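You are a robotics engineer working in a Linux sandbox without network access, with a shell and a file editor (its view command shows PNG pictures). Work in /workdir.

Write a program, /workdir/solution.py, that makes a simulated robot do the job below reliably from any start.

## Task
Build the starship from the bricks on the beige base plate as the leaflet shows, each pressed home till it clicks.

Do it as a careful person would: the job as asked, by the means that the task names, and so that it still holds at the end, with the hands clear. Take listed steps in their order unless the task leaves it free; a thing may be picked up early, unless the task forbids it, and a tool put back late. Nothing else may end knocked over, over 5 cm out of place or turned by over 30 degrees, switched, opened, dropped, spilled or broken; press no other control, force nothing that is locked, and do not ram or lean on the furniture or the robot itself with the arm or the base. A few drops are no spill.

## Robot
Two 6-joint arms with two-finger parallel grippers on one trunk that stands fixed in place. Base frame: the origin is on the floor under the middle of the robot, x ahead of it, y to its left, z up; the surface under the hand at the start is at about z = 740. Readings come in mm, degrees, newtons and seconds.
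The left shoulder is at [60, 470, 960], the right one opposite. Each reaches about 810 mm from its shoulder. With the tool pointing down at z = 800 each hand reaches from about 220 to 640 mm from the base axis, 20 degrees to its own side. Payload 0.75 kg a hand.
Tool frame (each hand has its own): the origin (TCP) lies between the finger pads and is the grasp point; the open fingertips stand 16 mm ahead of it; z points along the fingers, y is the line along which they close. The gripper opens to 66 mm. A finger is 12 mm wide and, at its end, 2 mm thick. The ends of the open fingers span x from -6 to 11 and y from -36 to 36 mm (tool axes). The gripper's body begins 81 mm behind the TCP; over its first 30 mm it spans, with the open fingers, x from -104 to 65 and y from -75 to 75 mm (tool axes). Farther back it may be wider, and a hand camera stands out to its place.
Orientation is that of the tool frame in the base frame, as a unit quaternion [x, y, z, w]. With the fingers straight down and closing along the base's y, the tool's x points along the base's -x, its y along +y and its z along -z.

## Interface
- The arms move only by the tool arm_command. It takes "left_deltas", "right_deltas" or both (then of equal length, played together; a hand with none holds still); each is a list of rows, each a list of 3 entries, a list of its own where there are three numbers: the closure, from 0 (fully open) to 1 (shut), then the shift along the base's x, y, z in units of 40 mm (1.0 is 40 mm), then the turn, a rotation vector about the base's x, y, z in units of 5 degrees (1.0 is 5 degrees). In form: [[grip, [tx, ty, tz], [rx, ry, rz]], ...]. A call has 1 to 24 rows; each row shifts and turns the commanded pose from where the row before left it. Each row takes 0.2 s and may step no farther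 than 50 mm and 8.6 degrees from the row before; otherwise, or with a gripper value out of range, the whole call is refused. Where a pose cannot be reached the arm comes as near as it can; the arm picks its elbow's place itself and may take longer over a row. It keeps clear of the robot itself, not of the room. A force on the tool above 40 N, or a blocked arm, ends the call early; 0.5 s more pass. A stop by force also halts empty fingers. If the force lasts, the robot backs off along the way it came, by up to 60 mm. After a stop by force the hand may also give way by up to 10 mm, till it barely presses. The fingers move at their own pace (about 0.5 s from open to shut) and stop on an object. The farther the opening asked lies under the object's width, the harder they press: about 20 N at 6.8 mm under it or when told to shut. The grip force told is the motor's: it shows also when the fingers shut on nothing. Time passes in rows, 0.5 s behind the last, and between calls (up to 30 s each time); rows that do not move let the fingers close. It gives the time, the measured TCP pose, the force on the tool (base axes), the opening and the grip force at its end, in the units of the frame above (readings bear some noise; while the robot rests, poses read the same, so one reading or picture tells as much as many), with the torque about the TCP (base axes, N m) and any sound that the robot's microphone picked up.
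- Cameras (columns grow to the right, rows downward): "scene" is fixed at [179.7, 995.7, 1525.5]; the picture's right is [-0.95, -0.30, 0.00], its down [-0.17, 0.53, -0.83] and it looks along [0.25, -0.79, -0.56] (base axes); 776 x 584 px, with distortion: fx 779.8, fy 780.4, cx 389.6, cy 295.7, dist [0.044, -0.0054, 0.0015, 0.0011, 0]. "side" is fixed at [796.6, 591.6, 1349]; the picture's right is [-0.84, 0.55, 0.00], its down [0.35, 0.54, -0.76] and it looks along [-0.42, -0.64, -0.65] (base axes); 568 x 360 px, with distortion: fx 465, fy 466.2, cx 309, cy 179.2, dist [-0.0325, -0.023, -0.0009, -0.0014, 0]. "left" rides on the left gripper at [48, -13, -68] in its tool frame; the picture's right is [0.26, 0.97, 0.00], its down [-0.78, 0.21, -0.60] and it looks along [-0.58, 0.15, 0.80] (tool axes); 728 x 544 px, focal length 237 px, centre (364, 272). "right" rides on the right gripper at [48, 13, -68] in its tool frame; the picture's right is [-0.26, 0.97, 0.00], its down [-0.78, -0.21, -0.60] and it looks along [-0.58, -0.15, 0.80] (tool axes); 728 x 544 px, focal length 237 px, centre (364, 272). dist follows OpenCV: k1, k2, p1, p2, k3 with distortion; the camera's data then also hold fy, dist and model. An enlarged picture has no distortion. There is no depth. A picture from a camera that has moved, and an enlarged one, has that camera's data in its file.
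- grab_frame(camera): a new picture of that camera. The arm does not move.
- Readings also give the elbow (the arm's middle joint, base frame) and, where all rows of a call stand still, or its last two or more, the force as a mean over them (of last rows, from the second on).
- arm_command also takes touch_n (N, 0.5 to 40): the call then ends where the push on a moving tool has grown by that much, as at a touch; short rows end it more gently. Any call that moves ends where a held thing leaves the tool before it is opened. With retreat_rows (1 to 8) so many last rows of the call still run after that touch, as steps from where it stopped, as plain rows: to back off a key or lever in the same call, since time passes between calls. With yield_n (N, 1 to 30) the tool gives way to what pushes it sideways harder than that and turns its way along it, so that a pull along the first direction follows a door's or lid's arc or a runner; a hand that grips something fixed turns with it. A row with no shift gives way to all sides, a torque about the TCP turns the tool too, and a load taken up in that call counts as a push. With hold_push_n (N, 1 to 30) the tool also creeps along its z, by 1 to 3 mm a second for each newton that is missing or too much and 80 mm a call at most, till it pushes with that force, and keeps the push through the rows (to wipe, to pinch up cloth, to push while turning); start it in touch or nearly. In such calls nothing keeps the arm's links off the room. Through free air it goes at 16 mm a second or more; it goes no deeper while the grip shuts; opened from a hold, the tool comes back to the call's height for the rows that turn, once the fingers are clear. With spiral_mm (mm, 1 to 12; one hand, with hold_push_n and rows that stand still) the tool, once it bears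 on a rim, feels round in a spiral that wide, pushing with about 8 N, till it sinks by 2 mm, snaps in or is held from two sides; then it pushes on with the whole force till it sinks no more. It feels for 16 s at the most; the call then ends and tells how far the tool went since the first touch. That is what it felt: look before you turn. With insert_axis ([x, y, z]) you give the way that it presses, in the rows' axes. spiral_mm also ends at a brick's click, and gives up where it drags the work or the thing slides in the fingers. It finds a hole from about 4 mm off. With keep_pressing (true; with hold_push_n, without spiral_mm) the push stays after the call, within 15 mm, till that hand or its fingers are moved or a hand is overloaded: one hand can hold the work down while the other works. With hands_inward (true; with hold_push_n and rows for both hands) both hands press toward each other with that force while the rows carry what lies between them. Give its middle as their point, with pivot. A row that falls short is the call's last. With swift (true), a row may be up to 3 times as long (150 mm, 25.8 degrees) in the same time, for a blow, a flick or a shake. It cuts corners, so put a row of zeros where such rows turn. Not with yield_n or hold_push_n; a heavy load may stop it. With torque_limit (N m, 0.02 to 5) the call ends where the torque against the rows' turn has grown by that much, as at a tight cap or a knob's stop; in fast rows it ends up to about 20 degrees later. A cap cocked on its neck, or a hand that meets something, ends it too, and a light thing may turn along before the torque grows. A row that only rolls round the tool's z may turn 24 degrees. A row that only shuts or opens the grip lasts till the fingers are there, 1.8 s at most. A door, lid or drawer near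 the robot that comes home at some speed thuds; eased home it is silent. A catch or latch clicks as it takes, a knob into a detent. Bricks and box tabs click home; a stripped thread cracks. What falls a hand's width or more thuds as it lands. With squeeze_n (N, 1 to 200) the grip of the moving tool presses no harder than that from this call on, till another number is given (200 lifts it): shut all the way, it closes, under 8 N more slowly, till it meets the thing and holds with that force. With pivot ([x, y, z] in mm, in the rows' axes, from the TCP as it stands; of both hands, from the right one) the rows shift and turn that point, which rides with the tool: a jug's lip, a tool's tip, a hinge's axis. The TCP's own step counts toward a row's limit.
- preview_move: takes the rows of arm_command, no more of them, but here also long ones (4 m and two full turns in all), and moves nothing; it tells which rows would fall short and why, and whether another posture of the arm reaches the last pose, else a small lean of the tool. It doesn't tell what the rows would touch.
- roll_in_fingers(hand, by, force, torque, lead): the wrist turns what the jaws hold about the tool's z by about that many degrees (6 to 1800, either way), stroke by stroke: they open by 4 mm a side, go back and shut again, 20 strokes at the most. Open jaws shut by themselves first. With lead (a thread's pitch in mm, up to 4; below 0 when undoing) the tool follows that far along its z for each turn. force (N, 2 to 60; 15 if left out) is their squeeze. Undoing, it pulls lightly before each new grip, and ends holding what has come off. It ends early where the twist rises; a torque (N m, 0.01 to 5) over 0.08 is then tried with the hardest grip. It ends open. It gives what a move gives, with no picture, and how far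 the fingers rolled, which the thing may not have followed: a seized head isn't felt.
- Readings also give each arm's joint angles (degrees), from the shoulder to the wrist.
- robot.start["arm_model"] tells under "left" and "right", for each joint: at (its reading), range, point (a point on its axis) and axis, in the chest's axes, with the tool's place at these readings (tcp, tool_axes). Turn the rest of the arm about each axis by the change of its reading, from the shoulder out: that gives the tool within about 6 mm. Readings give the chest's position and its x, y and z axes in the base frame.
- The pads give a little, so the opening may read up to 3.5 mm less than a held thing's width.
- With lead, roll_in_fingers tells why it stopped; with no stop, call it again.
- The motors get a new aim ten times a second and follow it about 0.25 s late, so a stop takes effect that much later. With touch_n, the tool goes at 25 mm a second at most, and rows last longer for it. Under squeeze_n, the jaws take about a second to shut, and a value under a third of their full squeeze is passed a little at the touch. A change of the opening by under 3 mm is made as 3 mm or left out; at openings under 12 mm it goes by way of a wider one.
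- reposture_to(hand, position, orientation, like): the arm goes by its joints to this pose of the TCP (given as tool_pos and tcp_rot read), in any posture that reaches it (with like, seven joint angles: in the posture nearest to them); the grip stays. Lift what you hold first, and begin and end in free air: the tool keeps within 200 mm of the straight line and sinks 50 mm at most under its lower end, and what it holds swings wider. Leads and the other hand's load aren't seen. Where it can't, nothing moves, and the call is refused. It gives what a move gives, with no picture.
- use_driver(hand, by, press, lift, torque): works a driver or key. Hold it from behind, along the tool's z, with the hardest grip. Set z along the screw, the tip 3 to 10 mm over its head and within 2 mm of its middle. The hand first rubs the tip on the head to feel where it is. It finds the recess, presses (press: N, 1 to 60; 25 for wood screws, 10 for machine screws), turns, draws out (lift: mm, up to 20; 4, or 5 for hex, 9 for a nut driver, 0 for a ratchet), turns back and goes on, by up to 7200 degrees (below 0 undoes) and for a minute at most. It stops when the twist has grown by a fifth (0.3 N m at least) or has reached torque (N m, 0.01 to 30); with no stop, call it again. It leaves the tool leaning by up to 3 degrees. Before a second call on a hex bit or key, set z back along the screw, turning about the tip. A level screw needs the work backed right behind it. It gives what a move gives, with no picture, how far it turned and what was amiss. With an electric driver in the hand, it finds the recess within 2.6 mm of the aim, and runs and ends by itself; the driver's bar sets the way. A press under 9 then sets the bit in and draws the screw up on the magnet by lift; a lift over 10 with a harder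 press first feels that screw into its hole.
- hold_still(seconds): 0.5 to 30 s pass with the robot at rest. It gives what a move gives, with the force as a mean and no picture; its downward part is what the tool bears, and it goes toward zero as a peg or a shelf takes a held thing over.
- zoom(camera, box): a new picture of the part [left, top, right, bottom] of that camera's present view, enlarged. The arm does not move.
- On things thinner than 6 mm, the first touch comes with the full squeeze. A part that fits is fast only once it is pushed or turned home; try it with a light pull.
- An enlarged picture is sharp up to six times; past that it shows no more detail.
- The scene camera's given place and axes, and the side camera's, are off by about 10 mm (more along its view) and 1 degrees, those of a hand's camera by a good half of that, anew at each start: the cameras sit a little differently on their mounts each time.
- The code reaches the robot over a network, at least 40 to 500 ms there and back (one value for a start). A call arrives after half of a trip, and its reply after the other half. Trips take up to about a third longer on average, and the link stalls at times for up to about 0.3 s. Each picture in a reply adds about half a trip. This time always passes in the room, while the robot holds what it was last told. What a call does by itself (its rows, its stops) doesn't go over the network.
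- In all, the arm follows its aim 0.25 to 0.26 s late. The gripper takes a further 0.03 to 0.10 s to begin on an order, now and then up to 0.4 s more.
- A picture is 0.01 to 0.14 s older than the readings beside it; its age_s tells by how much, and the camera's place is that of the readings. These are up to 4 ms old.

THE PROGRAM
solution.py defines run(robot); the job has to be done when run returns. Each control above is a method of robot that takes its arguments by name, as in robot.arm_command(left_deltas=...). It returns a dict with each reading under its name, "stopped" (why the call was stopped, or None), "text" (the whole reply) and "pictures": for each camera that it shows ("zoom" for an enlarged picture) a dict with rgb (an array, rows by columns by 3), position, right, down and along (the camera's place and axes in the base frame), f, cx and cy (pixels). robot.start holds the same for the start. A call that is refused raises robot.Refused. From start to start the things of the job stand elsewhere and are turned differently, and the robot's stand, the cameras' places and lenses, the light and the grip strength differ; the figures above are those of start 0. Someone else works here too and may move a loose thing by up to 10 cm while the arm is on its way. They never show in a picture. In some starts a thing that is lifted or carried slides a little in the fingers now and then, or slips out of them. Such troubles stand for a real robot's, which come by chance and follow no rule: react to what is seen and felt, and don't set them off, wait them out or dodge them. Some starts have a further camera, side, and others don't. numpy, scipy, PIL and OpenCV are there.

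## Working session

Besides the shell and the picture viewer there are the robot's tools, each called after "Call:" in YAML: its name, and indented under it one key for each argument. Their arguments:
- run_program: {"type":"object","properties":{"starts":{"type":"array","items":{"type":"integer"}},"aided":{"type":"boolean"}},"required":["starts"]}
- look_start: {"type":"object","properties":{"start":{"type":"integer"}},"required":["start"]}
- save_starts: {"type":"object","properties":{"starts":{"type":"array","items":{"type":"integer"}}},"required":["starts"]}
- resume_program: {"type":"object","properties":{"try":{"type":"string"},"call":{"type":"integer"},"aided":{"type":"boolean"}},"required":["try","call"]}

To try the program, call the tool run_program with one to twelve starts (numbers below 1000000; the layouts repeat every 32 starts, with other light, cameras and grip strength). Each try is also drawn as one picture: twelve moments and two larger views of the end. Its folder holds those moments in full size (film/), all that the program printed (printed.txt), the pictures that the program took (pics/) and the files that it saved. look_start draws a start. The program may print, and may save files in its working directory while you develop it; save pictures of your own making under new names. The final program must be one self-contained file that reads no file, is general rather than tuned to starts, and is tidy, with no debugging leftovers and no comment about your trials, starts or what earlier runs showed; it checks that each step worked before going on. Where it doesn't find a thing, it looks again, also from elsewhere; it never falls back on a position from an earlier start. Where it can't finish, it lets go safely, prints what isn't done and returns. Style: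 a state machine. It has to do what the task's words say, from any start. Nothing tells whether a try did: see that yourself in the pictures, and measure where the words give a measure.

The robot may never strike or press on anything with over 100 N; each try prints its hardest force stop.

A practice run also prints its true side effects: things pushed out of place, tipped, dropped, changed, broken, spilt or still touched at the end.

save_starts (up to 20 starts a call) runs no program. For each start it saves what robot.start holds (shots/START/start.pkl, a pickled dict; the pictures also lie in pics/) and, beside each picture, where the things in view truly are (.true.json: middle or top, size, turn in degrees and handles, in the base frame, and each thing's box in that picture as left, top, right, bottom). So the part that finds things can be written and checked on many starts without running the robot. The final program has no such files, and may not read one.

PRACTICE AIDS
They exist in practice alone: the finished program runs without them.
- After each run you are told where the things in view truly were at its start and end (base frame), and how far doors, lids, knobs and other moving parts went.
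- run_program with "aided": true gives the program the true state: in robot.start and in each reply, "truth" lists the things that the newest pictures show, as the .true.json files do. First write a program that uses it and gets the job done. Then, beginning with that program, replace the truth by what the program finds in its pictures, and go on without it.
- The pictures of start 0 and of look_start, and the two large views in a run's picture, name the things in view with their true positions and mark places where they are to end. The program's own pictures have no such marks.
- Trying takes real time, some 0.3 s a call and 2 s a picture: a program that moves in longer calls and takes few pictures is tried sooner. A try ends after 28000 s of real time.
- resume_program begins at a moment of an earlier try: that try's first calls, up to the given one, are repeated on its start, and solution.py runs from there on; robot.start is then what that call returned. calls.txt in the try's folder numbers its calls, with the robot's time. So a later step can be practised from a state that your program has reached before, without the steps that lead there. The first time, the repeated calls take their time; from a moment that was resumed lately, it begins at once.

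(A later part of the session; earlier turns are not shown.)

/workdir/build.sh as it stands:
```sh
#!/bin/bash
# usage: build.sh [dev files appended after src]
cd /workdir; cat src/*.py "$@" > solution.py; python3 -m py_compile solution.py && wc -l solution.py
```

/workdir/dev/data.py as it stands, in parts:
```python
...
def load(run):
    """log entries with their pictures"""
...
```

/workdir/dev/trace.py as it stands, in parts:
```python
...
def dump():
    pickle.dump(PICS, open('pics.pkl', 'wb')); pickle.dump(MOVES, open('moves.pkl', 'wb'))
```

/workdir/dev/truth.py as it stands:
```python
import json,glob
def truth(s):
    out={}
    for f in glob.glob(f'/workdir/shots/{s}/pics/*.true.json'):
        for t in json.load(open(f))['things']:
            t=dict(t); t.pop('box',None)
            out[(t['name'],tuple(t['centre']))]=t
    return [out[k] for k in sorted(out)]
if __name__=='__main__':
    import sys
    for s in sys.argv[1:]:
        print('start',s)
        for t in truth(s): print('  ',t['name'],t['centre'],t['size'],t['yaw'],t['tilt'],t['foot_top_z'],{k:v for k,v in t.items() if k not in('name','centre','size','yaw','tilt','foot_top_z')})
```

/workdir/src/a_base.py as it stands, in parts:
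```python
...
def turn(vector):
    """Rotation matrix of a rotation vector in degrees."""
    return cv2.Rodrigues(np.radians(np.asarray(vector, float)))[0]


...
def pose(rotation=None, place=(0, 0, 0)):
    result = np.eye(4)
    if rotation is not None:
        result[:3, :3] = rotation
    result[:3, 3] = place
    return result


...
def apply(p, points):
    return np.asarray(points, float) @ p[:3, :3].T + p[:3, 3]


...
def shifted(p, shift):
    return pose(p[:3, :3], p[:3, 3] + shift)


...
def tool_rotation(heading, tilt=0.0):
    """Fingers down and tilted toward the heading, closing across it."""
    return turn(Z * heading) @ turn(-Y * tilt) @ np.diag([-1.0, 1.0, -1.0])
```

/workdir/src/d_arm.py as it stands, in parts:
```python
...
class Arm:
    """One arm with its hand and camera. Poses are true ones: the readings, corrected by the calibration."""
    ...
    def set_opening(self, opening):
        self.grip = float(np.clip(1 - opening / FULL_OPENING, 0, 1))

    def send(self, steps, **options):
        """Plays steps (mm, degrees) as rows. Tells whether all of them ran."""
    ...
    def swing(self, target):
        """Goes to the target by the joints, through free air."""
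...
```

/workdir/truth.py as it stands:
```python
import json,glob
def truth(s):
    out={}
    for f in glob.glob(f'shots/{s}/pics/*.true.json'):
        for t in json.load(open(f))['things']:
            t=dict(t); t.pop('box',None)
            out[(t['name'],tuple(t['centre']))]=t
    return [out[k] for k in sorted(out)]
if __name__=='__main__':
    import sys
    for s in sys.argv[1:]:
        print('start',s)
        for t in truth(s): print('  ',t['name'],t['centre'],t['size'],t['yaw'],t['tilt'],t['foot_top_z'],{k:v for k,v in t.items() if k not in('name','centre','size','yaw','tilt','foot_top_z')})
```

```bash
cd /workdir; cat dev/trace.py dev/common1.py dev/exp6.py dev/env.py
```

```text
# ---- development only: logging ----
import pickle, time
np.set_printoptions(precision=2, suppress=True, linewidth=170)
LOG = open('log.txt', 'w'); PICS = []; T0 = time.time()
def log(*a):
    print('[%d]' % CALLS[0], *a, file=LOG); LOG.flush()
CALLS = [0]
_zoom, _note = Arm.zoom, Arm.note
def zoom(self, box):
    p = _zoom(self, box); CALLS[0] += 1
    PICS.append(dict(n=CALLS[0], side=self.side, focal=p.focal, centre=p.centre, camera=p.camera, tool=self.tool, opening=self.opening,
                     joints=self.joints.copy(), offsets=self.offsets.copy(), mount=self.mount.copy(), tag=TAG[0], truth=self.reply.get('truth')))
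    p.meta = PICS[-1]
    return p
def note(self, reply):
    if reply is not self.robot.start: CALLS[0] += 1
    _note(self, reply)
    extra = {k: v for k, v in reply.items() if not k.startswith(('left', 'right', 'chest', 'text', 'time', 'truth', 'pictures', 'arm_model')) and v}
    if extra: log('   reply', extra)
Arm.zoom, Arm.note = zoom, note
TAG = ['']
MOVES = []
_follow = Arm.follow
def follow(self, path, **kw):
    start, aim0, st = self.joints.copy(), self.aim.copy(), self.slack.state.copy()
    r = _follow(self, path, **kw)
    MOVES.append(dict(n=CALLS[0], side=self.side, start=start, path=np.array(path), aim0=aim0, aim=self.aim.copy(), end=self.joints.copy(), kw=kw, ok=r, slack=st,
                      F=np.r_[self.reading('force'), self.reading('ft_torque')], elbow=self.reading('elbow')))
    return r
Arm.follow = follow
def dump():
    pickle.dump(PICS, open('pics.pkl', 'wb')); pickle.dump(MOVES, open('moves.pkl', 'wb'))

def viewing_pose(arm, point, swing, tilt, distance, ahead=18.0):
    heading = arm.chain.bearing(point) + swing
    while True:
        rotation = tool_rotation(heading, tilt)
        sight = rotation @ turn(-Y * ahead) @ Z
        tool = pose(rotation, point - distance * sight - rotation @ arm.mount[:3, 3])
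        if arm.chain.stretch(tool) < MAX_STRETCH - 10 or tilt > 50: return tool
        tilt += 3

def park(arm): arm.swing(pose(tool_rotation(0), [300, 400 * arm.sign, 980]))

def calibrate(robot):
    arms = [Arm(robot, s) for s in ('left', 'right')]
    for a in arms:
        park(a); TAG[0] = 'finger'; f = a.calibrate_camera(); log(a.side, 'finger', round(f.share, 2), difference(a.mount, a.told_mount))
    views, plate, parts = [], None, [(PLATE, np.eye(4))]
    for a in arms:
        a.set_opening(66); a.swing(pose(tool_rotation(-30 * a.sign, 10), [430, 100 * a.sign, 1030])); a.move_fingers(66)
        TAG[0] = 'over'; g = spot_plate(a.zoom([0, 0, 728, 544]))
        log('spot', g[:3, 3], heading_of(g[:3, 0]))
        if plate is not None: g = max((g @ pose(turn(Z * k * 90)) for k in range(4)), key=lambda p: p[:3, 0] @ plate[:3, 0])
        plate = g
        for k, (swing, tilt, dist) in enumerate(((0, 0, 290), (-40, 10, 210), (40, 10, 210), (0, 30, 240), (0, -10, 180))):
            a.swing(viewing_pose(a, plate[:3, 3], swing, tilt, dist)); a.send([np.zeros(6)] * 2)
            TAG[0] = 'plate'; p = a.look(apply(plate, PLATE_CORNERS * (1.3 if k < 2 else 1.1))); t = time.time()
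            f = search_plate(p, parts, plate, 40 if k < 2 else 20); t1 = time.time() - t
            if f.share > 0.5:
                views.append((a, a.joints.copy(), inverse(p.camera) @ f.pose))
                d = difference(f.pose, plate); plate, mis = calibrate_joints(arms, views, plate)
                log('view', round(f.share, 2), round(f.outline, 2), d, 'mis', mis, a.offsets, 't %.1f %.1f' % (t1, time.time() - t - t1))
            else: log('bad view', f.share, f.outline)
        park(a)
    t = [t for t in a.reply['truth'] if 'base' in t['name']][0]
    log('plate', plate[:3, 3], heading_of(plate[:3, 0]) % 90, t['centre'], t['yaw'] % 90)
    return arms, plate

def shape_of(name):
    if 'round' in name: return SHAPES['round']
    return SHAPES['2x%d' % {'two': 2, 'three': 3, 'four': 4, 'six': 6}[name.split('-by-')[1].split()[0]] + (' slope' if 'slope' in name else '')]

def grip_pose(tilt, height=3.0):
    """tool in the brick's frame"""
    R = tool_rotation(0, tilt)
    tips = np.array([[x, 0, TIP] for x in TIP_X]) @ R.T
    return pose(R, [-tips[:, 0].mean(), 0, -HEIGHT / 2 + height - tips[:, 2].min()])

def facing(p, heading, sym):
    return max((p @ pose(turn(Z * k * 360 / sym)) for k in range(sym)), key=lambda q: np.cos(np.radians(heading_of(q[:3, 0]) - heading)))


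TIPS = np.array([2.8, 0, TIP])
def settle(a, T, tol, point=TIPS, rounds=8):
    m = []
    for k in range(rounds + 1):
        m.append(np.linalg.norm(a.miss(T, point) / tol))
        if m[-1] < 1 or k == rounds: break
        a.trim(T, point, np.array(tol))
    log('  settle', np.array(m).round(1), a.miss(T, point))
def state(a, tag):
    log('  ' + tag, 'F', a.reading('force'), 'M', a.reading('ft_torque'), 'w', a.opening, a.reading('grip_force'), 't', a.reply['time'])

def pick(a, t, tilt):
    shape = shape_of(t['name']); spot = np.array(t['centre'], float)
    b = facing(pose(turn(Z * t['yaw']), spot), a.chain.bearing(spot), max(2, shape.symmetry)); G = grip_pose(tilt)
    a.swing(shifted(b @ G, [0, 0, 90])); a.set_opening(40); a.glide(shifted(b @ G, [0, 0, 30]), pause=2)
    TAG[0] = 'brick'; p = a.look(spot + box_corners([-35, -35, -5], [35, 35, 5])); t0 = time.time()
    _, f = match_bricks(p, spot, 12, [(shape, r) for r in rotations_of(shape, [-Z])])[0]
    p.meta.update(shape=shape.form + str(shape.length), fit=f.pose)
    log('brick', t['name'], 'share %.2f %.2f' % (f.share, f.outline), f.pose[:3, 3] - spot, 'tilt %.1f' % angle_between(f.pose[:3, 2], Z), 't %.1f' % (time.time() - t0))
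    if f.share < 0.45: return None
    found = pose(turn_onto(f.pose[:3, 2], Z) @ f.pose[:3, :3], f.pose[:3, 3])
    b = facing(found, heading_of(b[:3, 0]), max(2, shape.symmetry))
    a.set_opening(28); a.glide(shifted(b @ G, [0, 0, 12])); a.glide(shifted(b @ G, [0, 0, 1]), stride=5); settle(a, b @ G, [1.5, 1.5, 1, 2, 2, 3])
    held = inverse(a.tool) @ found
    a.move_fingers(0); state(a, 'gripped')
    a.glide(shifted(b @ G, [0, 0, 90]))
    return shape, held

def in_hand(a, p, shape, held):
    f = fit_pose(p.unmasked(), [(shape, np.eye(4))], a.tool @ held, [3] * 3 + [4] * 3, [2, 1.2, .8, .5, .4, .3], a.fingers())
    new = inverse(a.tool) @ f.pose
    log('  in hand %.2f %.2f' % (f.share, f.outline), difference(new, held))
    p.meta.update(shape=shape.form + str(shape.length), fit=f.pose)
    return new


def observe(a, shape, held, plate, parts, cell, tag, radius=40):
    TAG[0] = 'place'
    p = a.look(np.vstack([apply(plate @ cell, box_corners([-radius, -radius, -5], [radius * .6, radius, -5])), apply(a.tool @ held, shape.corners * 1.2)]))
    h = fit_pose(p.unmasked(), [(shape, np.eye(4))], a.tool @ held, [3] * 3 + [4] * 3, [2, 1.2, .8, .5, .4, .3], a.fingers())
    new = inverse(a.tool) @ h.pose; block = [(shape, h.pose, 1.0)]
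    if radius > 50: f = search_plate(p, parts, plate, 20, block)
    else: f = max((fit_pose(p, parts, shifted(plate, d), [5] * 3 + [3] * 3, [2, 1.2, .8, .5, .4], block) for d in ([0, 0, 0], [2, 0, 0], [-2, 0, 0], [0, 2, 0], [0, -2, 0])), key=lambda f: f.score)
    p.meta.update(shape=shape.form + str(shape.length), fit=h.pose, plate=f.pose)
    log('  %s %.2f %.2f' % (tag, h.share, f.share), 'slip', difference(new, held)[:3], 'plate', difference(f.pose, plate)[[0, 1, 2, 5]], 'off', difference(inverse(f.pose) @ h.pose, cell), 'F', a.reading('force'))
    return new, f.pose

def run(robot):
    try: experiment(robot)
    finally: dump()


def carry(a, shift, stride=2.0, pause=1):
    n = max(1, round(np.linalg.norm(shift) / stride))
    a.aim = a.chain.solve(shifted(a.chain.tool(a.aim), shift), a.aim)
    return a.send([np.r_[shift, 0, 0, 0] / n] * n + [np.zeros(6)] * pause)

def watch(a, shape, held, plate, parts, cell, tag):
    TAG[0] = 'place'
    p = a.look(np.vstack([apply(plate @ cell, box_corners([-40, -40, -5], [25, 40, -5])), apply(a.tool @ held, shape.corners * 1.2)]))
    h = fit_pose(p.unmasked(), [(shape, np.eye(4))], a.tool @ held, [3] * 3 + [4] * 3, [2, 1.2, .8, .5, .4, .3], a.fingers())
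    new = inverse(a.tool) @ h.pose; block = [(shape, h.pose, 1.0)]
    for d in ([0, 0, 0], [2.5, 0, 0], [-2.5, 0, 0], [0, 2.5, 0], [0, -2.5, 0]):
        f = fit_pose(p, parts, shifted(plate, d), [5] * 3 + [3] * 3, [2, 1.2, .8, .5, .4], block)
        if f.share > .55: break
    else: f = search_plate(p, parts, plate, 12, block)
    p.meta.update(shape=shape.form + str(shape.length), fit=h.pose, plate=f.pose, cell=cell, what=tag)
    rel = inverse(f.pose) @ h.pose; ref = [0, 0, -HEIGHT / 2]; off = apply(rel, ref) - apply(cell, ref)
    RT = turn(-Z * a.chain.bearing(plate[:3, 3])) @ plate[:3, :3]
    log('  %-6s %.2f %.2f' % (tag, h.share, f.share), 'slip %.1f' % np.linalg.norm(difference(new, held)[:3]), 'pl', (RT @ (inverse(plate) @ f.pose)[:3, 3])[:2], 'off', RT @ off, 'rot', difference(rel, cell)[3:], 'Fz', a.reading('force')[2])
    return new, f.pose, off

def experiment(robot):
    arms, plate = calibrate(robot)
    a = min(arms, key=lambda a: np.linalg.norm(plate[:3, 3] - a.chain.shoulder))
    plate = facing(plate, a.chain.bearing(plate[:3, 3]), 4)
    parts = [(PLATE, np.eye(4))]
    todo = [t for t in a.reply['truth'] if 'base' not in t['name'] and t['tilt'] == 0]
    cells = [(24, -32), (24, 0), (24, 32), (-24, -32), (-24, 0), (-24, 32)]
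    n = 0; done = set()
    for t in todo:
        if n >= 5: break
        shape = shape_of(t['name']); spot = np.array(t['centre'], float)
        if shape.length == 6 or t['name'] in done: continue
        cell = pose(None, (cells[n][0] + 4 * (shape.length % 2), cells[n][1], HEIGHT / 2))
        b = facing(pose(turn(Z * t['yaw']), spot), a.chain.bearing(spot), max(2, shape.symmetry))
        tilts = [k for k in range(0, 30, 5) if max(a.chain.stretch(w @ grip_pose(k)) for w in (b, plate @ cell)) < MAX_STRETCH - 12]
        if not tilts or spot[0] > 580: continue
        log('==== tilt', tilts[0]); got = pick(a, t, tilts[0])
        if got is None: a.glide(shifted(a.tool, [0, 0, 60])); continue
        shape, held = got; n += 1; done.add(t['name'])
        if held[0, 0] > 0: cell = cell @ pose(turn(Z * 180))
        side = 0.25 * turn(Z * (a.chain.bearing(plate[:3, 3]) + 90)) @ X
        goal = lambda lift: shifted(plate @ shifted(cell, [0, 0, 1.7 + lift]) @ inverse(held), side * lift)
        a.swing(goal(90)); a.glide(goal(40))
        held, plate = observe(a, shape, held, plate, parts, cell, 'high', 65)
        RT = turn(-Z * a.chain.bearing(plate[:3, 3]))
        for attempt in range(7):
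            point = apply(held, [0, 0, -HEIGHT / 2])
            a.glide(goal(24), stride=6, pause=1)
            m0 = a.miss(goal(24), point)
            carry(a, a.miss(goal(14), point)[:3]); m1 = a.miss(goal(14), point)
            carry(a, a.miss(goal(5), point)[:3]); m2 = a.miss(goal(5), point)
            at = a.tool
            log('  miss', RT @ m0[:3], RT @ m1[:3], RT @ m2[:3], 'rot', m0[3:], m2[3:])
            held, plate, off = watch(a, shape, held, plate, parts, cell, 'hover')
            point = apply(held, [0, 0, -HEIGHT / 2])
            carry(a, apply(goal(-3), point) - apply(at, point))
            held, plate, off = watch(a, shape, held, plate, parts, cell, 'LAND')
            if attempt >= 3 and np.linalg.norm(off[:2]) < 0.35: break
            if attempt == 6: break
            a.push([0, 0, 0], point); a.glide(goal(32), learn=False, stride=6, pause=0)
            held, plate, off = watch(a, shape, held, plate, parts, cell, 'top')
        for F in (10, 14, 18, 22, 26, 30, 34):
            if np.linalg.norm(off[:2]) > 0.5: break
            a.push([0, 0, -F], point); click = 'click' in a.reply['text']
            old = held
            held, plate, off = watch(a, shape, held, plate, parts, cell, 'push%d' % F)
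            if click or np.linalg.norm(difference(old, held)[:3]) > 1: break
        where = a.tool @ held
        a.push([0, 0, 0], point); a.move_fingers(26)
        a.glide(shifted(a.tool, [0, 0, 40]), learn=False)
        TAG[0] = 'after'; p = a.look(apply(plate @ cell, box_corners([-35, -35, -5], [35, 35, 5])))
        f = fit_pose(p, [(shape, np.eye(4))], where, [3] * 3 + [4] * 3, [2, 1.2, .8, .5, .4, .3])
        g = search_plate(p, parts, plate, 12, [(shape, f.pose, 1.0)]); plate = g.pose
        p.meta.update(shape=shape.form + str(shape.length), fit=f.pose, plate=plate)
        log('  after %.2f %.2f' % (f.share, g.share), difference(inverse(plate) @ f.pose, cell))
        parts.append((shape, cell))
        a.send([[0, 0, 30, 0, 0, 0]] * 2)
import glob, pickle, json, time, sys, os
for _f in sorted(glob.glob('/workdir/src/*.py')): exec(compile(open(_f).read(),_f,'exec'))
from data import load
from mont import mont
from truth import truth
np.set_printoptions(precision=2,suppress=True,linewidth=170)
def campose(c):
    return pose(Rotation.from_matrix(np.array([c['right'],c['down'],c['along']]).T).as_matrix(),c['position'])
def pic_of(e):
    c=e['cam']; return Picture(cv2.imread(e['file'])[...,::-1].copy(),c['f'],(c['cx']-0.5,c['cy']-0.5),campose(c))
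def reading(e):
    h=e['side']; return pose(Rotation.from_quat(e['last'][h+'_tcp_rot']).as_matrix(),e['last'][h+'_tool_pos'])
def draw(pic,parts,where,im=None,col=(255,0,255),blockers=(),gain=1):
    if im is None: im=np.clip(np.float32(pic.rgb[...,::-1])*gain,0,255).astype(np.uint8).copy()
    P=visible_edges(pic,parts,where,blockers)[0]
    for u in pic.project(apply(where,P)):
        x,y=np.round(u).astype(int)
        if 0<=x<im.shape[1] and 0<=y<im.shape[0]: im[y,x]=col; im[y,min(x+1,im.shape[1]-1)]=col
    return im
```

```bash
cd /workdir; cat > dev/exp7.py <<'EOF'

def cycle(design, c):
    kind, r0, t0, up = design
    lat = np.array([r0, t0, 0.0]); Zv = np.array([0, 0, 1.0])
    rows = [lat / 2 + Zv * up / 2] * 2
    if kind == 'top':
        rows += [(c - lat) / 2 - Zv * (up - 18) / 2] * 2 + [-Zv * 3] * 6
    elif kind == 'slant':
        d = -(lat + Zv * up); rows += [c / 2 + d * (up - 18) / up / 2] * 2 + [d * 3 / up] * 6
    elif kind == 'fast':
        d = -(lat + Zv * up); rows += [c + d / 4] + [d / 4] * 3
    return rows

def run(robot):
    a = Arm(robot, 'left'); b = Arm(robot, 'right'); b.swing(pose(tool_rotation(0), [300, -400, 980]))
    rng = np.random.default_rng(1); out = []
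    a.set_opening(15)
    designs = [('top', 10, 4, 44), ('top', -10, 4, 44), ('top', 0, 4, 44), ('slant', 12, 6, 44), ('slant', -12, 6, 44), ('fast', -12, 6, 44)]
    for pi, (D, bearing, dh, tilt) in enumerate(((480, -35, 30, 0), (560, -45, -40, 5), (630, -45, 10, 20))):
        RT = turn(Z * bearing)
        T = pose(tool_rotation(bearing + dh, tilt), np.r_[a.chain.shoulder[:2], 812] + RT @ [D, 0, 0])
        for di, design in enumerate(designs):
            a.swing(shifted(T, [0, 0, 20])); u = np.zeros(3)
            a.send([np.r_[0, 0, -10, 0, 0, 0]] * 2)
            for k in range(11):
                new = rng.uniform(-1.5, 1.5, 3) * (k > 0)
                a.send([np.r_[RT @ r, 0, 0, 0] for r in cycle(design, new - u)]); u = new
                out.append((pi, di, k, u, RT.T @ (apply(a.tool, [2.8, 0, 19]) - T[:3, 3]), a.joints.copy(), a.reply['time']))
                time.sleep(rng.uniform(0, 1.0))
    pickle.dump(out, open('cyc.pkl', 'wb'))
EOF
./build.sh dev/trace.py dev/exp7.py; ls runs | tail -8; ls runs/015_start6
```

```text
939 solution.py
012_start6
012_start7
013_start6
014_start13
014_start6
015_start0
015_start13
015_start6
calls.txt
film
film.png
log.txt
moves.pkl
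pics
pics.pkl
printed.txt
solution.py
```

Call:
run_program:
  starts: [0,6,7]
  aided: true

```text
start 0: the program ran to its end; ended at 649 s after 235 calls; force stops 0; side effects: none; picture: runs/016_start0/film.png
truly, at the start (base frame, mm): beige base plate middle [450.0, 104.0, 751.0], turned 63.0 degrees; dark grey two-by-four brick middle [354.0, -260.0, 755.0], turned -74.0 degrees; dark grey two-by-four brick middle [499.0, -225.0, 755.0], turned 4.0 degrees; white two-by-three sloped brick middle [582.0, -1.0, 755.0], turned -33.0 degrees; white two-by-four brick middle [325.0, 52.0, 751.0], turned 133.0 degrees; white two-by-four brick middle [303.0, -51.0, 746.0], turned 133.0 degrees; red two-by-two sloped brick middle [432.0, 213.0, 755.0], turned 6.0 degrees; red two-by-two sloped brick middle [335.0, -333.0, 746.0], turned 66.0 degrees; grey two-by-six brick middle [548.0, -109.0, 755.0], turned -44.0 degrees; grey two-by-six brick middle [483.0, 220.0, 755.0], turned 87.0 degrees; black two-by-two brick middle [427.0, 271.0, 755.0], turned -90.0 degrees; white two-by-three brick middle [283.0, -154.0, 746.0], turned 157.0 degrees; white two-by-two sloped brick middle [472.0, -32.0, 755.0], turned 172.0 degrees; black round brick middle [468.0, -151.0, 755.0], turned 102.0 degrees; black round brick middle [458.0, 268.0, 755.0], turned 19.0 degrees; red two-by-four brick middle [304.0, 151.0, 746.0], turned -113.0 degrees
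truly, at the end (base frame, mm): beige base plate middle [450.0, 104.0, 751.0], turned 63.0 degrees; dark grey two-by-four brick middle [354.0, -260.0, 755.0], turned -74.0 degrees; dark grey two-by-four brick middle [499.0, -225.0, 755.0], turned 4.0 degrees; white two-by-three sloped brick middle [582.0, -1.0, 755.0], turned -33.0 degrees; white two-by-four brick middle [325.0, 52.0, 751.0], turned 133.0 degrees; white two-by-four brick middle [303.0, -51.0, 746.0], turned 133.0 degrees; red two-by-two sloped brick middle [432.0, 213.0, 755.0], turned 6.0 degrees; red two-by-two sloped brick middle [335.0, -333.0, 746.0], turned 66.0 degrees; grey two-by-six brick middle [548.0, -109.0, 755.0], turned -44.0 degrees; grey two-by-six brick middle [483.0, 220.0, 755.0], turned 87.0 degrees; black two-by-two brick middle [427.0, 271.0, 755.0], turned -90.0 degrees; white two-by-three brick middle [283.0, -154.0, 746.0], turned 157.0 degrees; white two-by-two sloped brick middle [472.0, -32.0, 755.0], turned 172.0 degrees; black round brick middle [468.0, -151.0, 755.0], turned 102.0 degrees; black round brick middle [458.0, 268.0, 755.0], turned 19.0 degrees; red two-by-four brick middle [304.0, 151.0, 746.0], turned -113.0 degrees

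start 6: the program ran to its end; ended at 620 s after 235 calls; force stops 0; side effects: none; picture: runs/016_start6/film.png
truly, at the start (base frame, mm): beige base plate middle [462.0, -41.0, 751.0], turned -88.0 degrees; dark grey two-by-four brick middle [351.0, 30.0, 755.0], turned 168.0 degrees; dark grey two-by-four brick middle [304.0, -25.0, 746.0], turned 137.0 degrees; white two-by-three sloped brick middle [282.0, -96.0, 746.0], turned -95.0 degrees; white two-by-four brick middle [429.0, -128.0, 755.0], turned 148.0 degrees; white two-by-four brick middle [577.0, -314.0, 755.0], turned 68.0 degrees; red two-by-two sloped brick middle [429.0, 124.0, 755.0], turned -92.0 degrees; red two-by-two sloped brick middle [569.0, -98.0, 755.0], turned 144.0 degrees; grey two-by-six brick middle [500.0, -217.0, 755.0], turned 46.0 degrees; grey two-by-six brick middle [488.0, 145.0, 755.0], turned 2.0 degrees; black two-by-two brick middle [427.0, 171.0, 755.0], turned -90.0 degrees; white two-by-three brick middle [425.0, -338.0, 755.0], turned -131.0 degrees; white two-by-two sloped brick middle [297.0, 237.0, 746.0], turned -52.0 degrees; black round brick middle [446.0, -421.0, 746.0], turned 35.0 degrees; black round brick middle [480.0, 188.0, 755.0], turned 95.0 degrees; red two-by-four brick middle [515.0, 318.0, 746.0], turned -69.0 degrees
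truly, at the end (base frame, mm): beige base plate middle [462.0, -41.0, 751.0], turned -88.0 degrees; dark grey two-by-four brick middle [351.0, 30.0, 755.0], turned 168.0 degrees; dark grey two-by-four brick middle [304.0, -25.0, 746.0], turned 137.0 degrees; white two-by-three sloped brick middle [282.0, -96.0, 746.0], turned -95.0 degrees; white two-by-four brick middle [429.0, -128.0, 755.0], turned 148.0 degrees; white two-by-four brick middle [577.0, -314.0, 755.0], turned 68.0 degrees; red two-by-two sloped brick middle [429.0, 124.0, 755.0], turned -92.0 degrees; red two-by-two sloped brick middle [569.0, -98.0, 755.0], turned 144.0 degrees; grey two-by-six brick middle [500.0, -217.0, 755.0], turned 46.0 degrees; grey two-by-six brick middle [489.0, 51.0, 755.0], turned 1.0 degrees; black two-by-two brick middle [427.0, 171.0, 755.0], turned -90.0 degrees; white two-by-three brick middle [425.0, -338.0, 755.0], turned -131.0 degrees; white two-by-two sloped brick middle [297.0, 237.0, 746.0], turned -52.0 degrees; black round brick middle [446.0, -421.0, 746.0], turned 35.0 degrees; black round brick middle [480.0, 188.0, 755.0], turned 95.0 degrees; red two-by-four brick middle [515.0, 318.0, 746.0], turned -69.0 degrees

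start 7: the program ran to its end; ended at 649 s after 235 calls; force stops 0; side effects: none; picture: runs/016_start7/film.png
truly, at the start (base frame, mm): beige base plate middle [462.0, -40.0, 751.0], turned -88.0 degrees; dark grey two-by-four brick middle [293.0, 98.0, 746.0], turned -68.0 degrees; dark grey two-by-four brick middle [482.0, 48.0, 755.0], turned -172.0 degrees; white two-by-three sloped brick middle [523.0, -229.0, 755.0], turned -148.0 degrees; white two-by-four brick middle [586.0, -395.0, 746.0], turned 37.0 degrees; white two-by-four brick middle [350.0, -77.0, 755.0], turned -169.0 degrees; red two-by-two sloped brick middle [449.0, 121.0, 755.0], turned 10.0 degrees; red two-by-two sloped brick middle [377.0, -21.0, 755.0], turned -19.0 degrees; grey two-by-six brick middle [516.0, -426.0, 746.0], turned -175.0 degrees; grey two-by-six brick middle [483.0, 120.0, 755.0], turned 87.0 degrees; black two-by-two brick middle [415.0, 162.0, 755.0], turned -124.0 degrees; white two-by-three brick middle [346.0, -133.0, 755.0], turned 18.0 degrees; white two-by-two sloped brick middle [487.0, 356.0, 746.0], turned 112.0 degrees; black round brick middle [460.0, -281.0, 755.0], turned 156.0 degrees; black round brick middle [480.0, 188.0, 755.0], turned 95.0 degrees; red two-by-four brick middle [422.0, 352.0, 746.0], turned 6.0 degrees
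truly, at the end (base frame, mm): beige base plate middle [462.0, -40.0, 751.0], turned -88.0 degrees; dark grey two-by-four brick middle [293.0, 98.0, 746.0], turned -68.0 degrees; dark grey two-by-four brick middle [482.0, 48.0, 755.0], turned -172.0 degrees; white two-by-three sloped brick middle [523.0, -229.0, 755.0], turned -148.0 degrees; white two-by-four brick middle [586.0, -395.0, 746.0], turned 37.0 degrees; white two-by-four brick middle [350.0, -77.0, 755.0], turned -169.0 degrees; red two-by-two sloped brick middle [449.0, 121.0, 755.0], turned 10.0 degrees; red two-by-two sloped brick middle [377.0, -21.0, 755.0], turned -19.0 degrees; grey two-by-six brick middle [516.0, -426.0, 746.0], turned -175.0 degrees; grey two-by-six brick middle [483.0, 120.0, 755.0], turned 87.0 degrees; black two-by-two brick middle [415.0, 162.0, 755.0], turned -124.0 degrees; white two-by-three brick middle [346.0, -133.0, 755.0], turned 18.0 degrees; white two-by-two sloped brick middle [487.0, 356.0, 746.0], turned 112.0 degrees; black round brick middle [460.0, -281.0, 755.0], turned 156.0 degrees; black round brick middle [480.0, 188.0, 755.0], turned 95.0 degrees; red two-by-four brick middle [422.0, 352.0, 746.0], turned 6.0 degrees
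```

```bash
cd /workdir; cat > dev/an7.py <<'EOF'
import pickle,numpy as np,glob,sys
np.set_printoptions(precision=2,suppress=True,linewidth=170)
res={}
for f in sorted(glob.glob('runs/%s_*/cyc.pkl'%sys.argv[1])):
    o=pickle.load(open(f,'rb'))
    for pi in range(3):
        for di in range(max(r[1] for r in o)+1):
            R=[r for r in o if r[0]==pi and r[1]==di]
            u=np.array([r[3] for r in R]);p=np.array([r[4] for r in R]);e=p-u
            m=e[1:].mean(0)
            res.setdefault(di,[]).append((f,pi,m,e[0]-m,e[1:].std(0,ddof=1),np.diff(e[1:],axis=0).std(0)))
for di,L in res.items():
    print('design',di,'rms sd',np.sqrt(np.mean([l[4]**2 for l in L],0)),'first',np.sqrt(np.mean([l[3]**2 for l in L],0)))
    for l in L: print('   ',l[0][9:16],l[1],'mean',l[2],'first',l[3],'sd',l[4])
EOF
python3 dev/an7.py 016
```

```text
design 0 rms sd [0.89 0.71 2.16] first [1.15 0.71 2.35]
    start0/ 0 mean [  2.39  -0.87 -15.4 ] first [ 0.83 -0.22 -0.03] sd [0.62 0.62 0.51]
    start0/ 1 mean [  0.53  -0.24 -18.84] first [0.71 0.79 2.97] sd [0.95 0.87 1.76]
    start0/ 2 mean [  5.09   0.59 -20.21] first [ 0.59 -0.44  0.31] sd [1.05 0.79 2.97]
    start6/ 0 mean [ -1.86  -0.34 -18.37] first [ 0.42 -0.23  0.15] sd [0.29 0.29 0.43]
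    start6/ 1 mean [  0.47   0.35 -18.93] first [1.19 0.94 2.86] sd [0.72 0.65 1.8 ]
    start6/ 2 mean [  5.48   0.87 -19.31] first [1.83 0.4  3.74] sd [0.88 0.9  2.57]
    start7/ 0 mean [ -1.86  -0.47 -18.56] first [0.33 0.97 0.46] sd [0.4  0.55 0.36]
    start7/ 1 mean [  0.3    0.29 -19.11] first [-0.01  0.99  2.54] sd [1.34 0.54 2.84]
    start7/ 2 mean [  5.21   0.13 -19.53] first [2.32 0.84 3.45] sd [1.16 0.93 3.38]
design 1 rms sd [0.67 0.72 0.82] first [0.73 0.57 0.47]
    start0/ 0 mean [ 5.56 -0.85 -1.  ] first [-1.98 -0.15 -1.17] sd [0.84 0.66 0.71]
    start0/ 1 mean [5.46 3.22 0.28] first [-0.61 -0.69  0.33] sd [0.64 0.62 0.75]
    start0/ 2 mean [9.39 1.29 2.18] first [0.15 0.88 0.54] sd [0.89 0.92 1.16]
    start6/ 0 mean [ 5.95 -0.81 -0.7 ] first [-0.31  0.04 -0.08] sd [0.42 0.77 0.28]
    start6/ 1 mean [6.23 3.88 0.52] first [-0.35  0.23  0.2 ] sd [0.37 0.54 0.39]
    start6/ 2 mean [10.15  1.88  2.94] first [-0.3   0.38 -0.03] sd [0.38 0.84 0.5 ]
    start7/ 0 mean [ 5.67 -1.53 -1.08] first [ 0.18 -0.08  0.3 ] sd [0.7  0.82 0.84]
    start7/ 1 mean [5.89 3.53 0.45] first [-0.29  0.19  0.26] sd [0.75 0.38 1.1 ]
    start7/ 2 mean [9.26 1.76 2.1 ] first [0.08 1.16 0.23] sd [0.75 0.74 1.13]
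design 2 rms sd [0.55 0.81 0.7 ] first [0.63 0.84 0.54]
    start0/ 0 mean [ 1.19 -0.83 -4.61] first [-0.54  1.63 -0.55] sd [0.66 0.88 0.81]
    start0/ 1 mean [  1.73   0.4  -16.31] first [-0.89  0.77 -1.37] sd [0.87 0.46 0.64]
    start0/ 2 mean [8.89 0.31 2.99] first [-0.33  0.81  0.23] sd [0.63 1.05 1.18]
    start6/ 0 mean [ 1.32 -0.59 -4.1 ] first [-0.06  1.13 -0.36] sd [0.27 0.68 0.23]
    start6/ 1 mean [  1.67   0.27 -16.14] first [0.43 0.58 0.07] sd [0.45 0.86 0.41]
    start6/ 2 mean [ 6.28  0.43 -1.42] first [ 0.53  0.79 -0.4 ] sd [0.33 0.9  0.48]
    start7/ 0 mean [ 1.09 -0.87 -4.37] first [-1.15 -0.07  0.22] sd [0.37 0.79 0.7 ]
    start7/ 1 mean [  1.87   0.32 -16.1 ] first [ 0.16 -0.16 -0.17] sd [0.62 0.84 0.65]
    start7/ 2 mean [  5.76   0.6  -15.79] first [-0.73  0.37  0.08] sd [0.49 0.73 0.76]
design 3 rms sd [1.2  0.58 2.57] first [2.31 0.81 4.62]
    start0/ 0 mean [ 6.36 -1.43 -1.46] first [-1.02  1.13  0.08] sd [0.54 0.9  0.88]
    start0/ 1 mean [ 2.56  1.24 -6.51] first [ 1.01 -1.23  0.02] sd [0.59 0.54 1.59]
    start0/ 2 mean [  2.19   2.51 -24.58] first [4.37 1.   8.09] sd [1.6  0.44 3.32]
    start6/ 0 mean [ 6.72 -0.58 -1.26] first [-0.71  1.    0.38] sd [0.56 0.69 0.74]
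    start6/ 1 mean [ 3.37  4.02 -4.91] first [-0.01  0.25 -0.67] sd [0.93 0.31 1.96]
    start6/ 2 mean [  2.45   2.61 -23.25] first [2.8  0.28 5.03] sd [1.69 0.17 3.4 ]
    start7/ 0 mean [ 6.46 -0.47 -1.3 ] first [-0.07  0.64  1.03] sd [0.94 0.87 0.67]
    start7/ 1 mean [-0.8   2.22 -9.05] first [1.45 0.39 1.18] sd [1.17 0.38 2.09]
    start7/ 2 mean [  4.68   0.2  -11.33] first [4.04 0.6  9.9 ] sd [1.84 0.47 4.94]
design 4 rms sd [0.82 0.52 0.71] first [0.97 0.58 0.65]
    start0/ 0 mean [-4.21 -0.21 -7.09] first [-0.03  0.34 -0.73] sd [1.54 0.48 1.26]
    start0/ 1 mean [ 2.82  3.53 -3.47] first [-1.72 -0.5   0.68] sd [0.64 0.65 0.74]
    start0/ 2 mean [ 7.17  1.22 -2.05] first [-0.1  -0.04 -0.49] sd [0.66 0.74 0.6 ]
    start6/ 0 mean [-4.46 -0.25 -7.34] first [0.9  0.47 0.11] sd [0.6  0.4  0.28]
    start6/ 1 mean [ 2.7   1.38 -3.45] first [-1.22  0.96  0.07] sd [0.63 0.22 0.48]
    start6/ 2 mean [ 7.07  1.44 -1.82] first [-0.47  0.35 -1.31] sd [0.49 0.34 0.29]
    start7/ 0 mean [-4.74 -0.71 -7.18] first [ 1.22  0.06 -0.35] sd [0.94 0.58 0.74]
    start7/ 1 mean [ 3.    0.86 -2.91] first [-0.53  1.01 -0.58] sd [0.61 0.43 0.56]
    start7/ 2 mean [ 6.91  2.35 -1.4 ] first [-1.08  0.61  0.56] sd [0.8  0.63 0.9 ]
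design 5 rms sd [0.69 0.98 0.8 ] first [1.   0.64 0.9 ]
    start0/ 0 mean [ -4.83   0.17 -18.73] first [ 0.67 -0.71  1.65] sd [0.69 1.31 0.88]
    start0/ 1 mean [-2.    1.91 -7.39] first [-0.85 -0.32  0.01] sd [0.62 0.93 0.94]
    start0/ 2 mean [  1.7    0.65 -20.85] first [-0.85  1.08 -0.21] sd [0.9  0.83 1.38]
    start6/ 0 mean [ -4.41   1.37 -18.64] first [ 0.29  0.1  -0.06] sd [0.31 0.37 0.31]
    start6/ 1 mean [-1.68  2.71 -7.2 ] first [-1.13 -0.86 -0.08] sd [0.44 0.54 0.39]
    start6/ 2 mean [  1.99   1.35 -20.94] first [-0.34  0.09 -0.13] sd [0.62 0.53 0.5 ]
    start7/ 0 mean [ -4.17   0.47 -18.6 ] first [ 0.27 -0.78  0.41] sd [0.84 1.02 0.82]
    start7/ 1 mean [ 2.65  2.24 -3.3 ] first [-1.3   0.28 -1.77] sd [0.55 1.16 0.76]
    start7/ 2 mean [  2.47   2.44 -20.68] first [-1.99 -0.68 -1.06] sd [0.94 1.51 0.66]
```

```bash
cd /workdir; python3 - <<'EOF'
import pickle,numpy as np
np.set_printoptions(precision=2,suppress=True,linewidth=170)
o=pickle.load(open('runs/016_start6/cyc.pkl','rb'))
for pi,di in ((0,0),(0,1),(2,0),(2,3),(1,2),(1,4)):
    print(pi,di)
    for r in o:
        if r[0]==pi and r[1]==di: print('  ',r[3],r[4]-r[3],r[5],r[6])
EOF
sed -n 1,8p runs/016_start6/calls.txt | cut -c1-300; cat runs/016_start6/log.txt | head
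```

```text
0 0
   [ 0.  0. -0.] [ -1.44  -0.57 -18.21] [34.84 35.77 85.57  0.2  58.41 29.57] 6.2
   [-0.56 -0.23  0.98] [ -1.75  -0.34 -18.19] [34.83 35.55 85.75  0.2  58.48 29.57] 9.7
   [ 0.15 -1.42  0.76] [ -1.66  -0.3  -18.67] [34.97 35.74 85.54  0.2  58.48 29.69] 12.7
   [-0.51  0.87 -0.59] [ -1.94  -0.77 -18.92] [34.76 35.83 85.75  0.18 58.31 29.59] 15.8
   [-1.1  -0.29 -0.89] [ -1.36   0.11 -18.11] [34.79 35.68 85.91  0.18 58.16 29.55] 18.8
   [ 0.75 -0.66 -0.04] [ -2.1   -0.3  -19.06] [34.89 35.95 85.42  0.17 58.5  29.65] 21.6
   [1.38 0.67 0.12] [ -1.63  -0.54 -18.43] [34.75 35.97 85.2   0.19 58.56 29.58] 25.2
   [-1.02  1.41  0.05] [ -1.78  -0.75 -17.96] [34.69 35.54 85.92  0.19 58.32 29.56] 28.0
   [0.37 0.83 0.34] [ -1.99   0.06 -18.14] [34.67 35.71 85.58  0.17 58.48 29.44] 30.7
   [-1.38  0.09 -0.12] [ -1.95  -0.25 -17.68] [34.81 35.42 86.13  0.15 58.2  29.57] 34.2
   [0.42 1.06 0.28] [ -2.43  -0.32 -18.48] [34.68 35.68 85.72  0.2  58.35 29.49] 36.8
0 1
   [0. 0. 0.] [ 5.64 -0.77 -0.78] [35.   34.18 84.67 -0.17 59.21 30.11] 41.5
   [-1.06  0.96  0.55] [ 5.76 -1.42 -0.83] [34.97 33.97 84.93 -0.19 59.15 30.1 ] 44.8
   [-0.93  0.91 -0.93] [ 5.33 -0.24 -1.06] [34.84 34.08 85.12 -0.2  58.85 29.99] 48.1
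   [1.07 1.08 1.13] [ 5.48 -0.49 -0.7 ] [34.87 34.21 84.34 -0.24 59.49 29.95] 50.8
   [-0.68 -1.48  0.44] [ 5.86 -0.85 -0.52] [35.2  33.98 84.88 -0.21 59.11 30.32] 53.8
   [ 1.01 -0.65 -0.85] [ 5.92 -0.92 -0.92] [35.11 34.55 84.21 -0.2  59.39 30.27] 57.1
   [ 0.92  1.39 -1.05] [ 5.58 -2.67 -0.74] [35.07 34.44 84.41 -0.19 59.24 30.2 ] 60.3
   [ 1.18 -0.23  0.27] [ 6.24 -0.63 -1.04] [35.02 34.51 84.06 -0.19 59.53 30.07] 63.4
   [0.52 1.26 0.98] [ 6.48 -0.6  -0.56] [34.85 34.28 84.23 -0.22 59.51 30.  ] 65.9
   [ 0.48 -0.76  0.81] [ 6.41  0.01 -0.49] [35.03 34.28 84.25 -0.24 59.51 30.13] 69.4
   [ 0.99 -1.31  0.98] [ 6.45 -0.26 -0.16] [35.12 34.35 84.   -0.22 59.73 30.23] 72.2
2 0
   [-0.  0. -0.] [  7.3    1.27 -15.57] [46.19 53.79 53.05 -4.9  53.1  13.39] 414.2
   [ 0.69 -1.11 -0.52] [  7.06   1.81 -15.15] [46.25 53.86 52.95 -4.93 53.05 13.47] 417.4
   [ 1.4   1.48 -1.37] [  7.05  -0.78 -15.  ] [46.22 54.09 52.63 -4.81 53.13 13.22] 420.9
   [1.31 1.21 0.64] [  5.66   1.14 -18.94] [46.09 54.19 52.72 -4.89 53.33 13.3 ] 424.3
   [0.66 0.22 0.87] [  5.3    1.13 -20.57] [46.19 54.16 53.03 -4.91 53.19 13.41] 427.5
   [-0.82 -1.22  1.22] [  4.52   1.51 -23.24] [46.31 53.91 53.95 -5.01 52.72 13.56] 430.6
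   [-0.97  0.97 -0.6 ] [  5.07  -0.76 -21.51] [46.28 53.86 54.1  -4.92 52.41 13.38] 433.9
   [-0.43 -0.86 -0.97] [  5.07   1.29 -20.03] [46.29 53.85 53.93 -5.03 52.53 13.67] 437.1
   [-1.28 -1.29 -1.23] [  5.21   1.16 -20.27] [46.34 53.68 54.35 -5.02 52.25 13.69] 439.8
   [ 0.05 -1.11  0.07] [  4.94   1.2  -19.57] [46.32 53.75 53.84 -5.02 52.64 13.67] 443.1
   [-0.01 -0.88 -0.2 ] [  4.92   1.03 -18.8 ] [46.31 53.74 53.74 -5.   52.81 13.61] 446.3
2 3
   [0. 0. 0.] [  5.25   2.89 -18.22] [45.92 53.98 53.03 -4.42 53.51 12.8 ] 522.8
   [ 0.97  0.83 -0.77] [  6.48   2.77 -15.72] [45.86 54.13 52.47 -4.42 53.58 12.81] 525.5
   [ 1.37 -0.41 -0.63] [  4.24   2.96 -19.69] [45.97 54.28 52.86 -4.5  53.42 12.9 ] 528.4
   [-1.1  -0.05 -0.43] [  2.     2.38 -26.64] [45.99 54.22 54.15 -4.5  52.92 13.  ] 531.6
   [ 0.31  0.42 -0.2 ] [  2.38   2.61 -23.95] [45.9  54.2  53.65 -4.41 53.14 12.82] 534.8
   [ 1.01  1.3  -0.16] [  2.5    2.65 -22.78] [45.82 54.2  53.45 -4.4  53.21 12.76] 538.2
   [-0.21 -0.66  0.46] [  1.46   2.64 -27.12] [46.02 54.22 54.09 -4.49 52.91 13.01] 541.7
   [ 0.91 -0.64 -0.82] [  0.85   2.62 -24.45] [46.02 54.12 54.03 -4.5  52.93 13.01] 545.2
   [ 0.62  1.09 -1.06] [  1.72   2.57 -23.7 ] [45.85 54.14 53.9  -4.42 52.93 12.81] 548.6
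   [-0.2  -0.68 -0.47] [  1.35   2.5  -25.69] [46.03 54.13 54.16 -4.48 52.9  13.02] 552.0
   [ 1.37 -1.25 -0.55] [  1.53   2.38 -22.79] [46.12 54.12 53.68 -4.57 53.12 13.12] 555.5
1 2
   [ 0. -0. -0.] [  2.1    0.85 -16.08] [ 43.81  48.81  60.39   3.61  66.71 -42.28] 279.5
   [-0.37  0.37 -0.  ] [  1.98   0.55 -16.28] [ 43.8   48.74  60.58   3.61  66.63 -42.29] 282.6
   [ 1.   -1.34  0.98] [  0.87   0.92 -16.95] [ 43.94  49.03  59.93   3.59  67.28 -42.29] 285.2
   [ 1.27  0.49 -1.02] [  1.13  -0.14 -16.65] [ 43.86  49.21  59.93   3.59  67.   -42.29] 288.6
   [-0.18  0.4  -0.36] [  1.93   0.8  -15.73] [ 43.77  48.78  60.45   3.6   66.75 -42.3 ] 291.6
   [-0.89 -0.44  0.13] [  1.92   0.79 -16.01] [ 43.86  48.59  60.78   3.61  66.59 -42.26] 294.8
   [-1.13  1.4   0.57] [  1.32  -0.61 -16.15] [ 43.81  48.39  61.1    3.6   66.5  -42.42] 297.8
   [-0.43  1.33  0.94] [  1.47   0.98 -16.22] [ 43.64  48.58  60.67   3.64  66.76 -42.42] 301.2
   [-0.91 -0.07 -0.34] [  2.32   0.78 -15.64] [ 43.82  48.69  60.6    3.6   66.69 -42.41] 304.7
   [-0.75 -1.2  -0.07] [  1.94   0.28 -16.01] [ 43.99  48.6   60.8    3.61  66.52 -42.28] 307.9
   [-0.35  1.46 -0.28] [  1.83  -1.69 -15.81] [ 43.9   48.72  60.57   3.64  66.69 -42.33] 311.1
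1 4
   [-0.  0.  0.] [ 1.48  2.35 -3.38] [ 43.66  47.    61.35   3.6   66.8  -42.58] 350.0
   [ 0.65  0.17 -0.23] [ 2.21  1.62 -4.16] [ 43.72  47.46  60.68   3.59  67.08 -42.75] 352.7
   [ 1.07 -0.84 -1.  ] [ 1.45  1.56 -3.39] [ 43.83  47.38  60.83   3.58  67.01 -42.64] 356.2
   [-1.03  0.77 -0.56] [ 2.31  1.37 -2.42] [ 43.68  46.9   61.48   3.58  66.74 -42.64] 359.7
   [ 0.16  1.28 -1.49] [ 2.56  1.21 -3.59] [ 43.65  47.5   60.74   3.59  67.   -42.71] 362.6
   [ 0.66 -0.32 -0.64] [ 2.57  0.9  -3.55] [ 43.84  47.55  60.46   3.59  67.24 -42.63] 365.3
   [-0.71  0.64  1.39] [ 2.86  1.42 -3.48] [ 43.68  47.1   60.91   3.6   67.2  -42.68] 368.9
   [0.63 0.67 0.92] [ 2.88  1.33 -3.7 ] [ 43.7   47.48  60.32   3.58  67.41 -42.75] 372.2
   [0.38 0.91 1.16] [ 3.46  1.37 -2.86] [ 43.67  47.35  60.35   3.59  67.37 -42.81] 375.0
   [ 1.21 -1.21 -0.37] [ 3.27  1.36 -3.71] [ 43.89  47.82  59.92   3.57  67.48 -42.55] 378.5
   [ 1.18 -0.24 -0.71] [ 3.45  1.66 -3.68] [ 43.75  47.89  59.84   3.59  67.5  -42.46] 381.5
1 1.5 s reposture_to
2 2.6 s reposture_to
3 3.6 s arm_command
4 6.2 s arm_command
5 9.7 s arm_command
6 12.7 s arm_command
7 15.8 s arm_command
8 18.8 s arm_command
```

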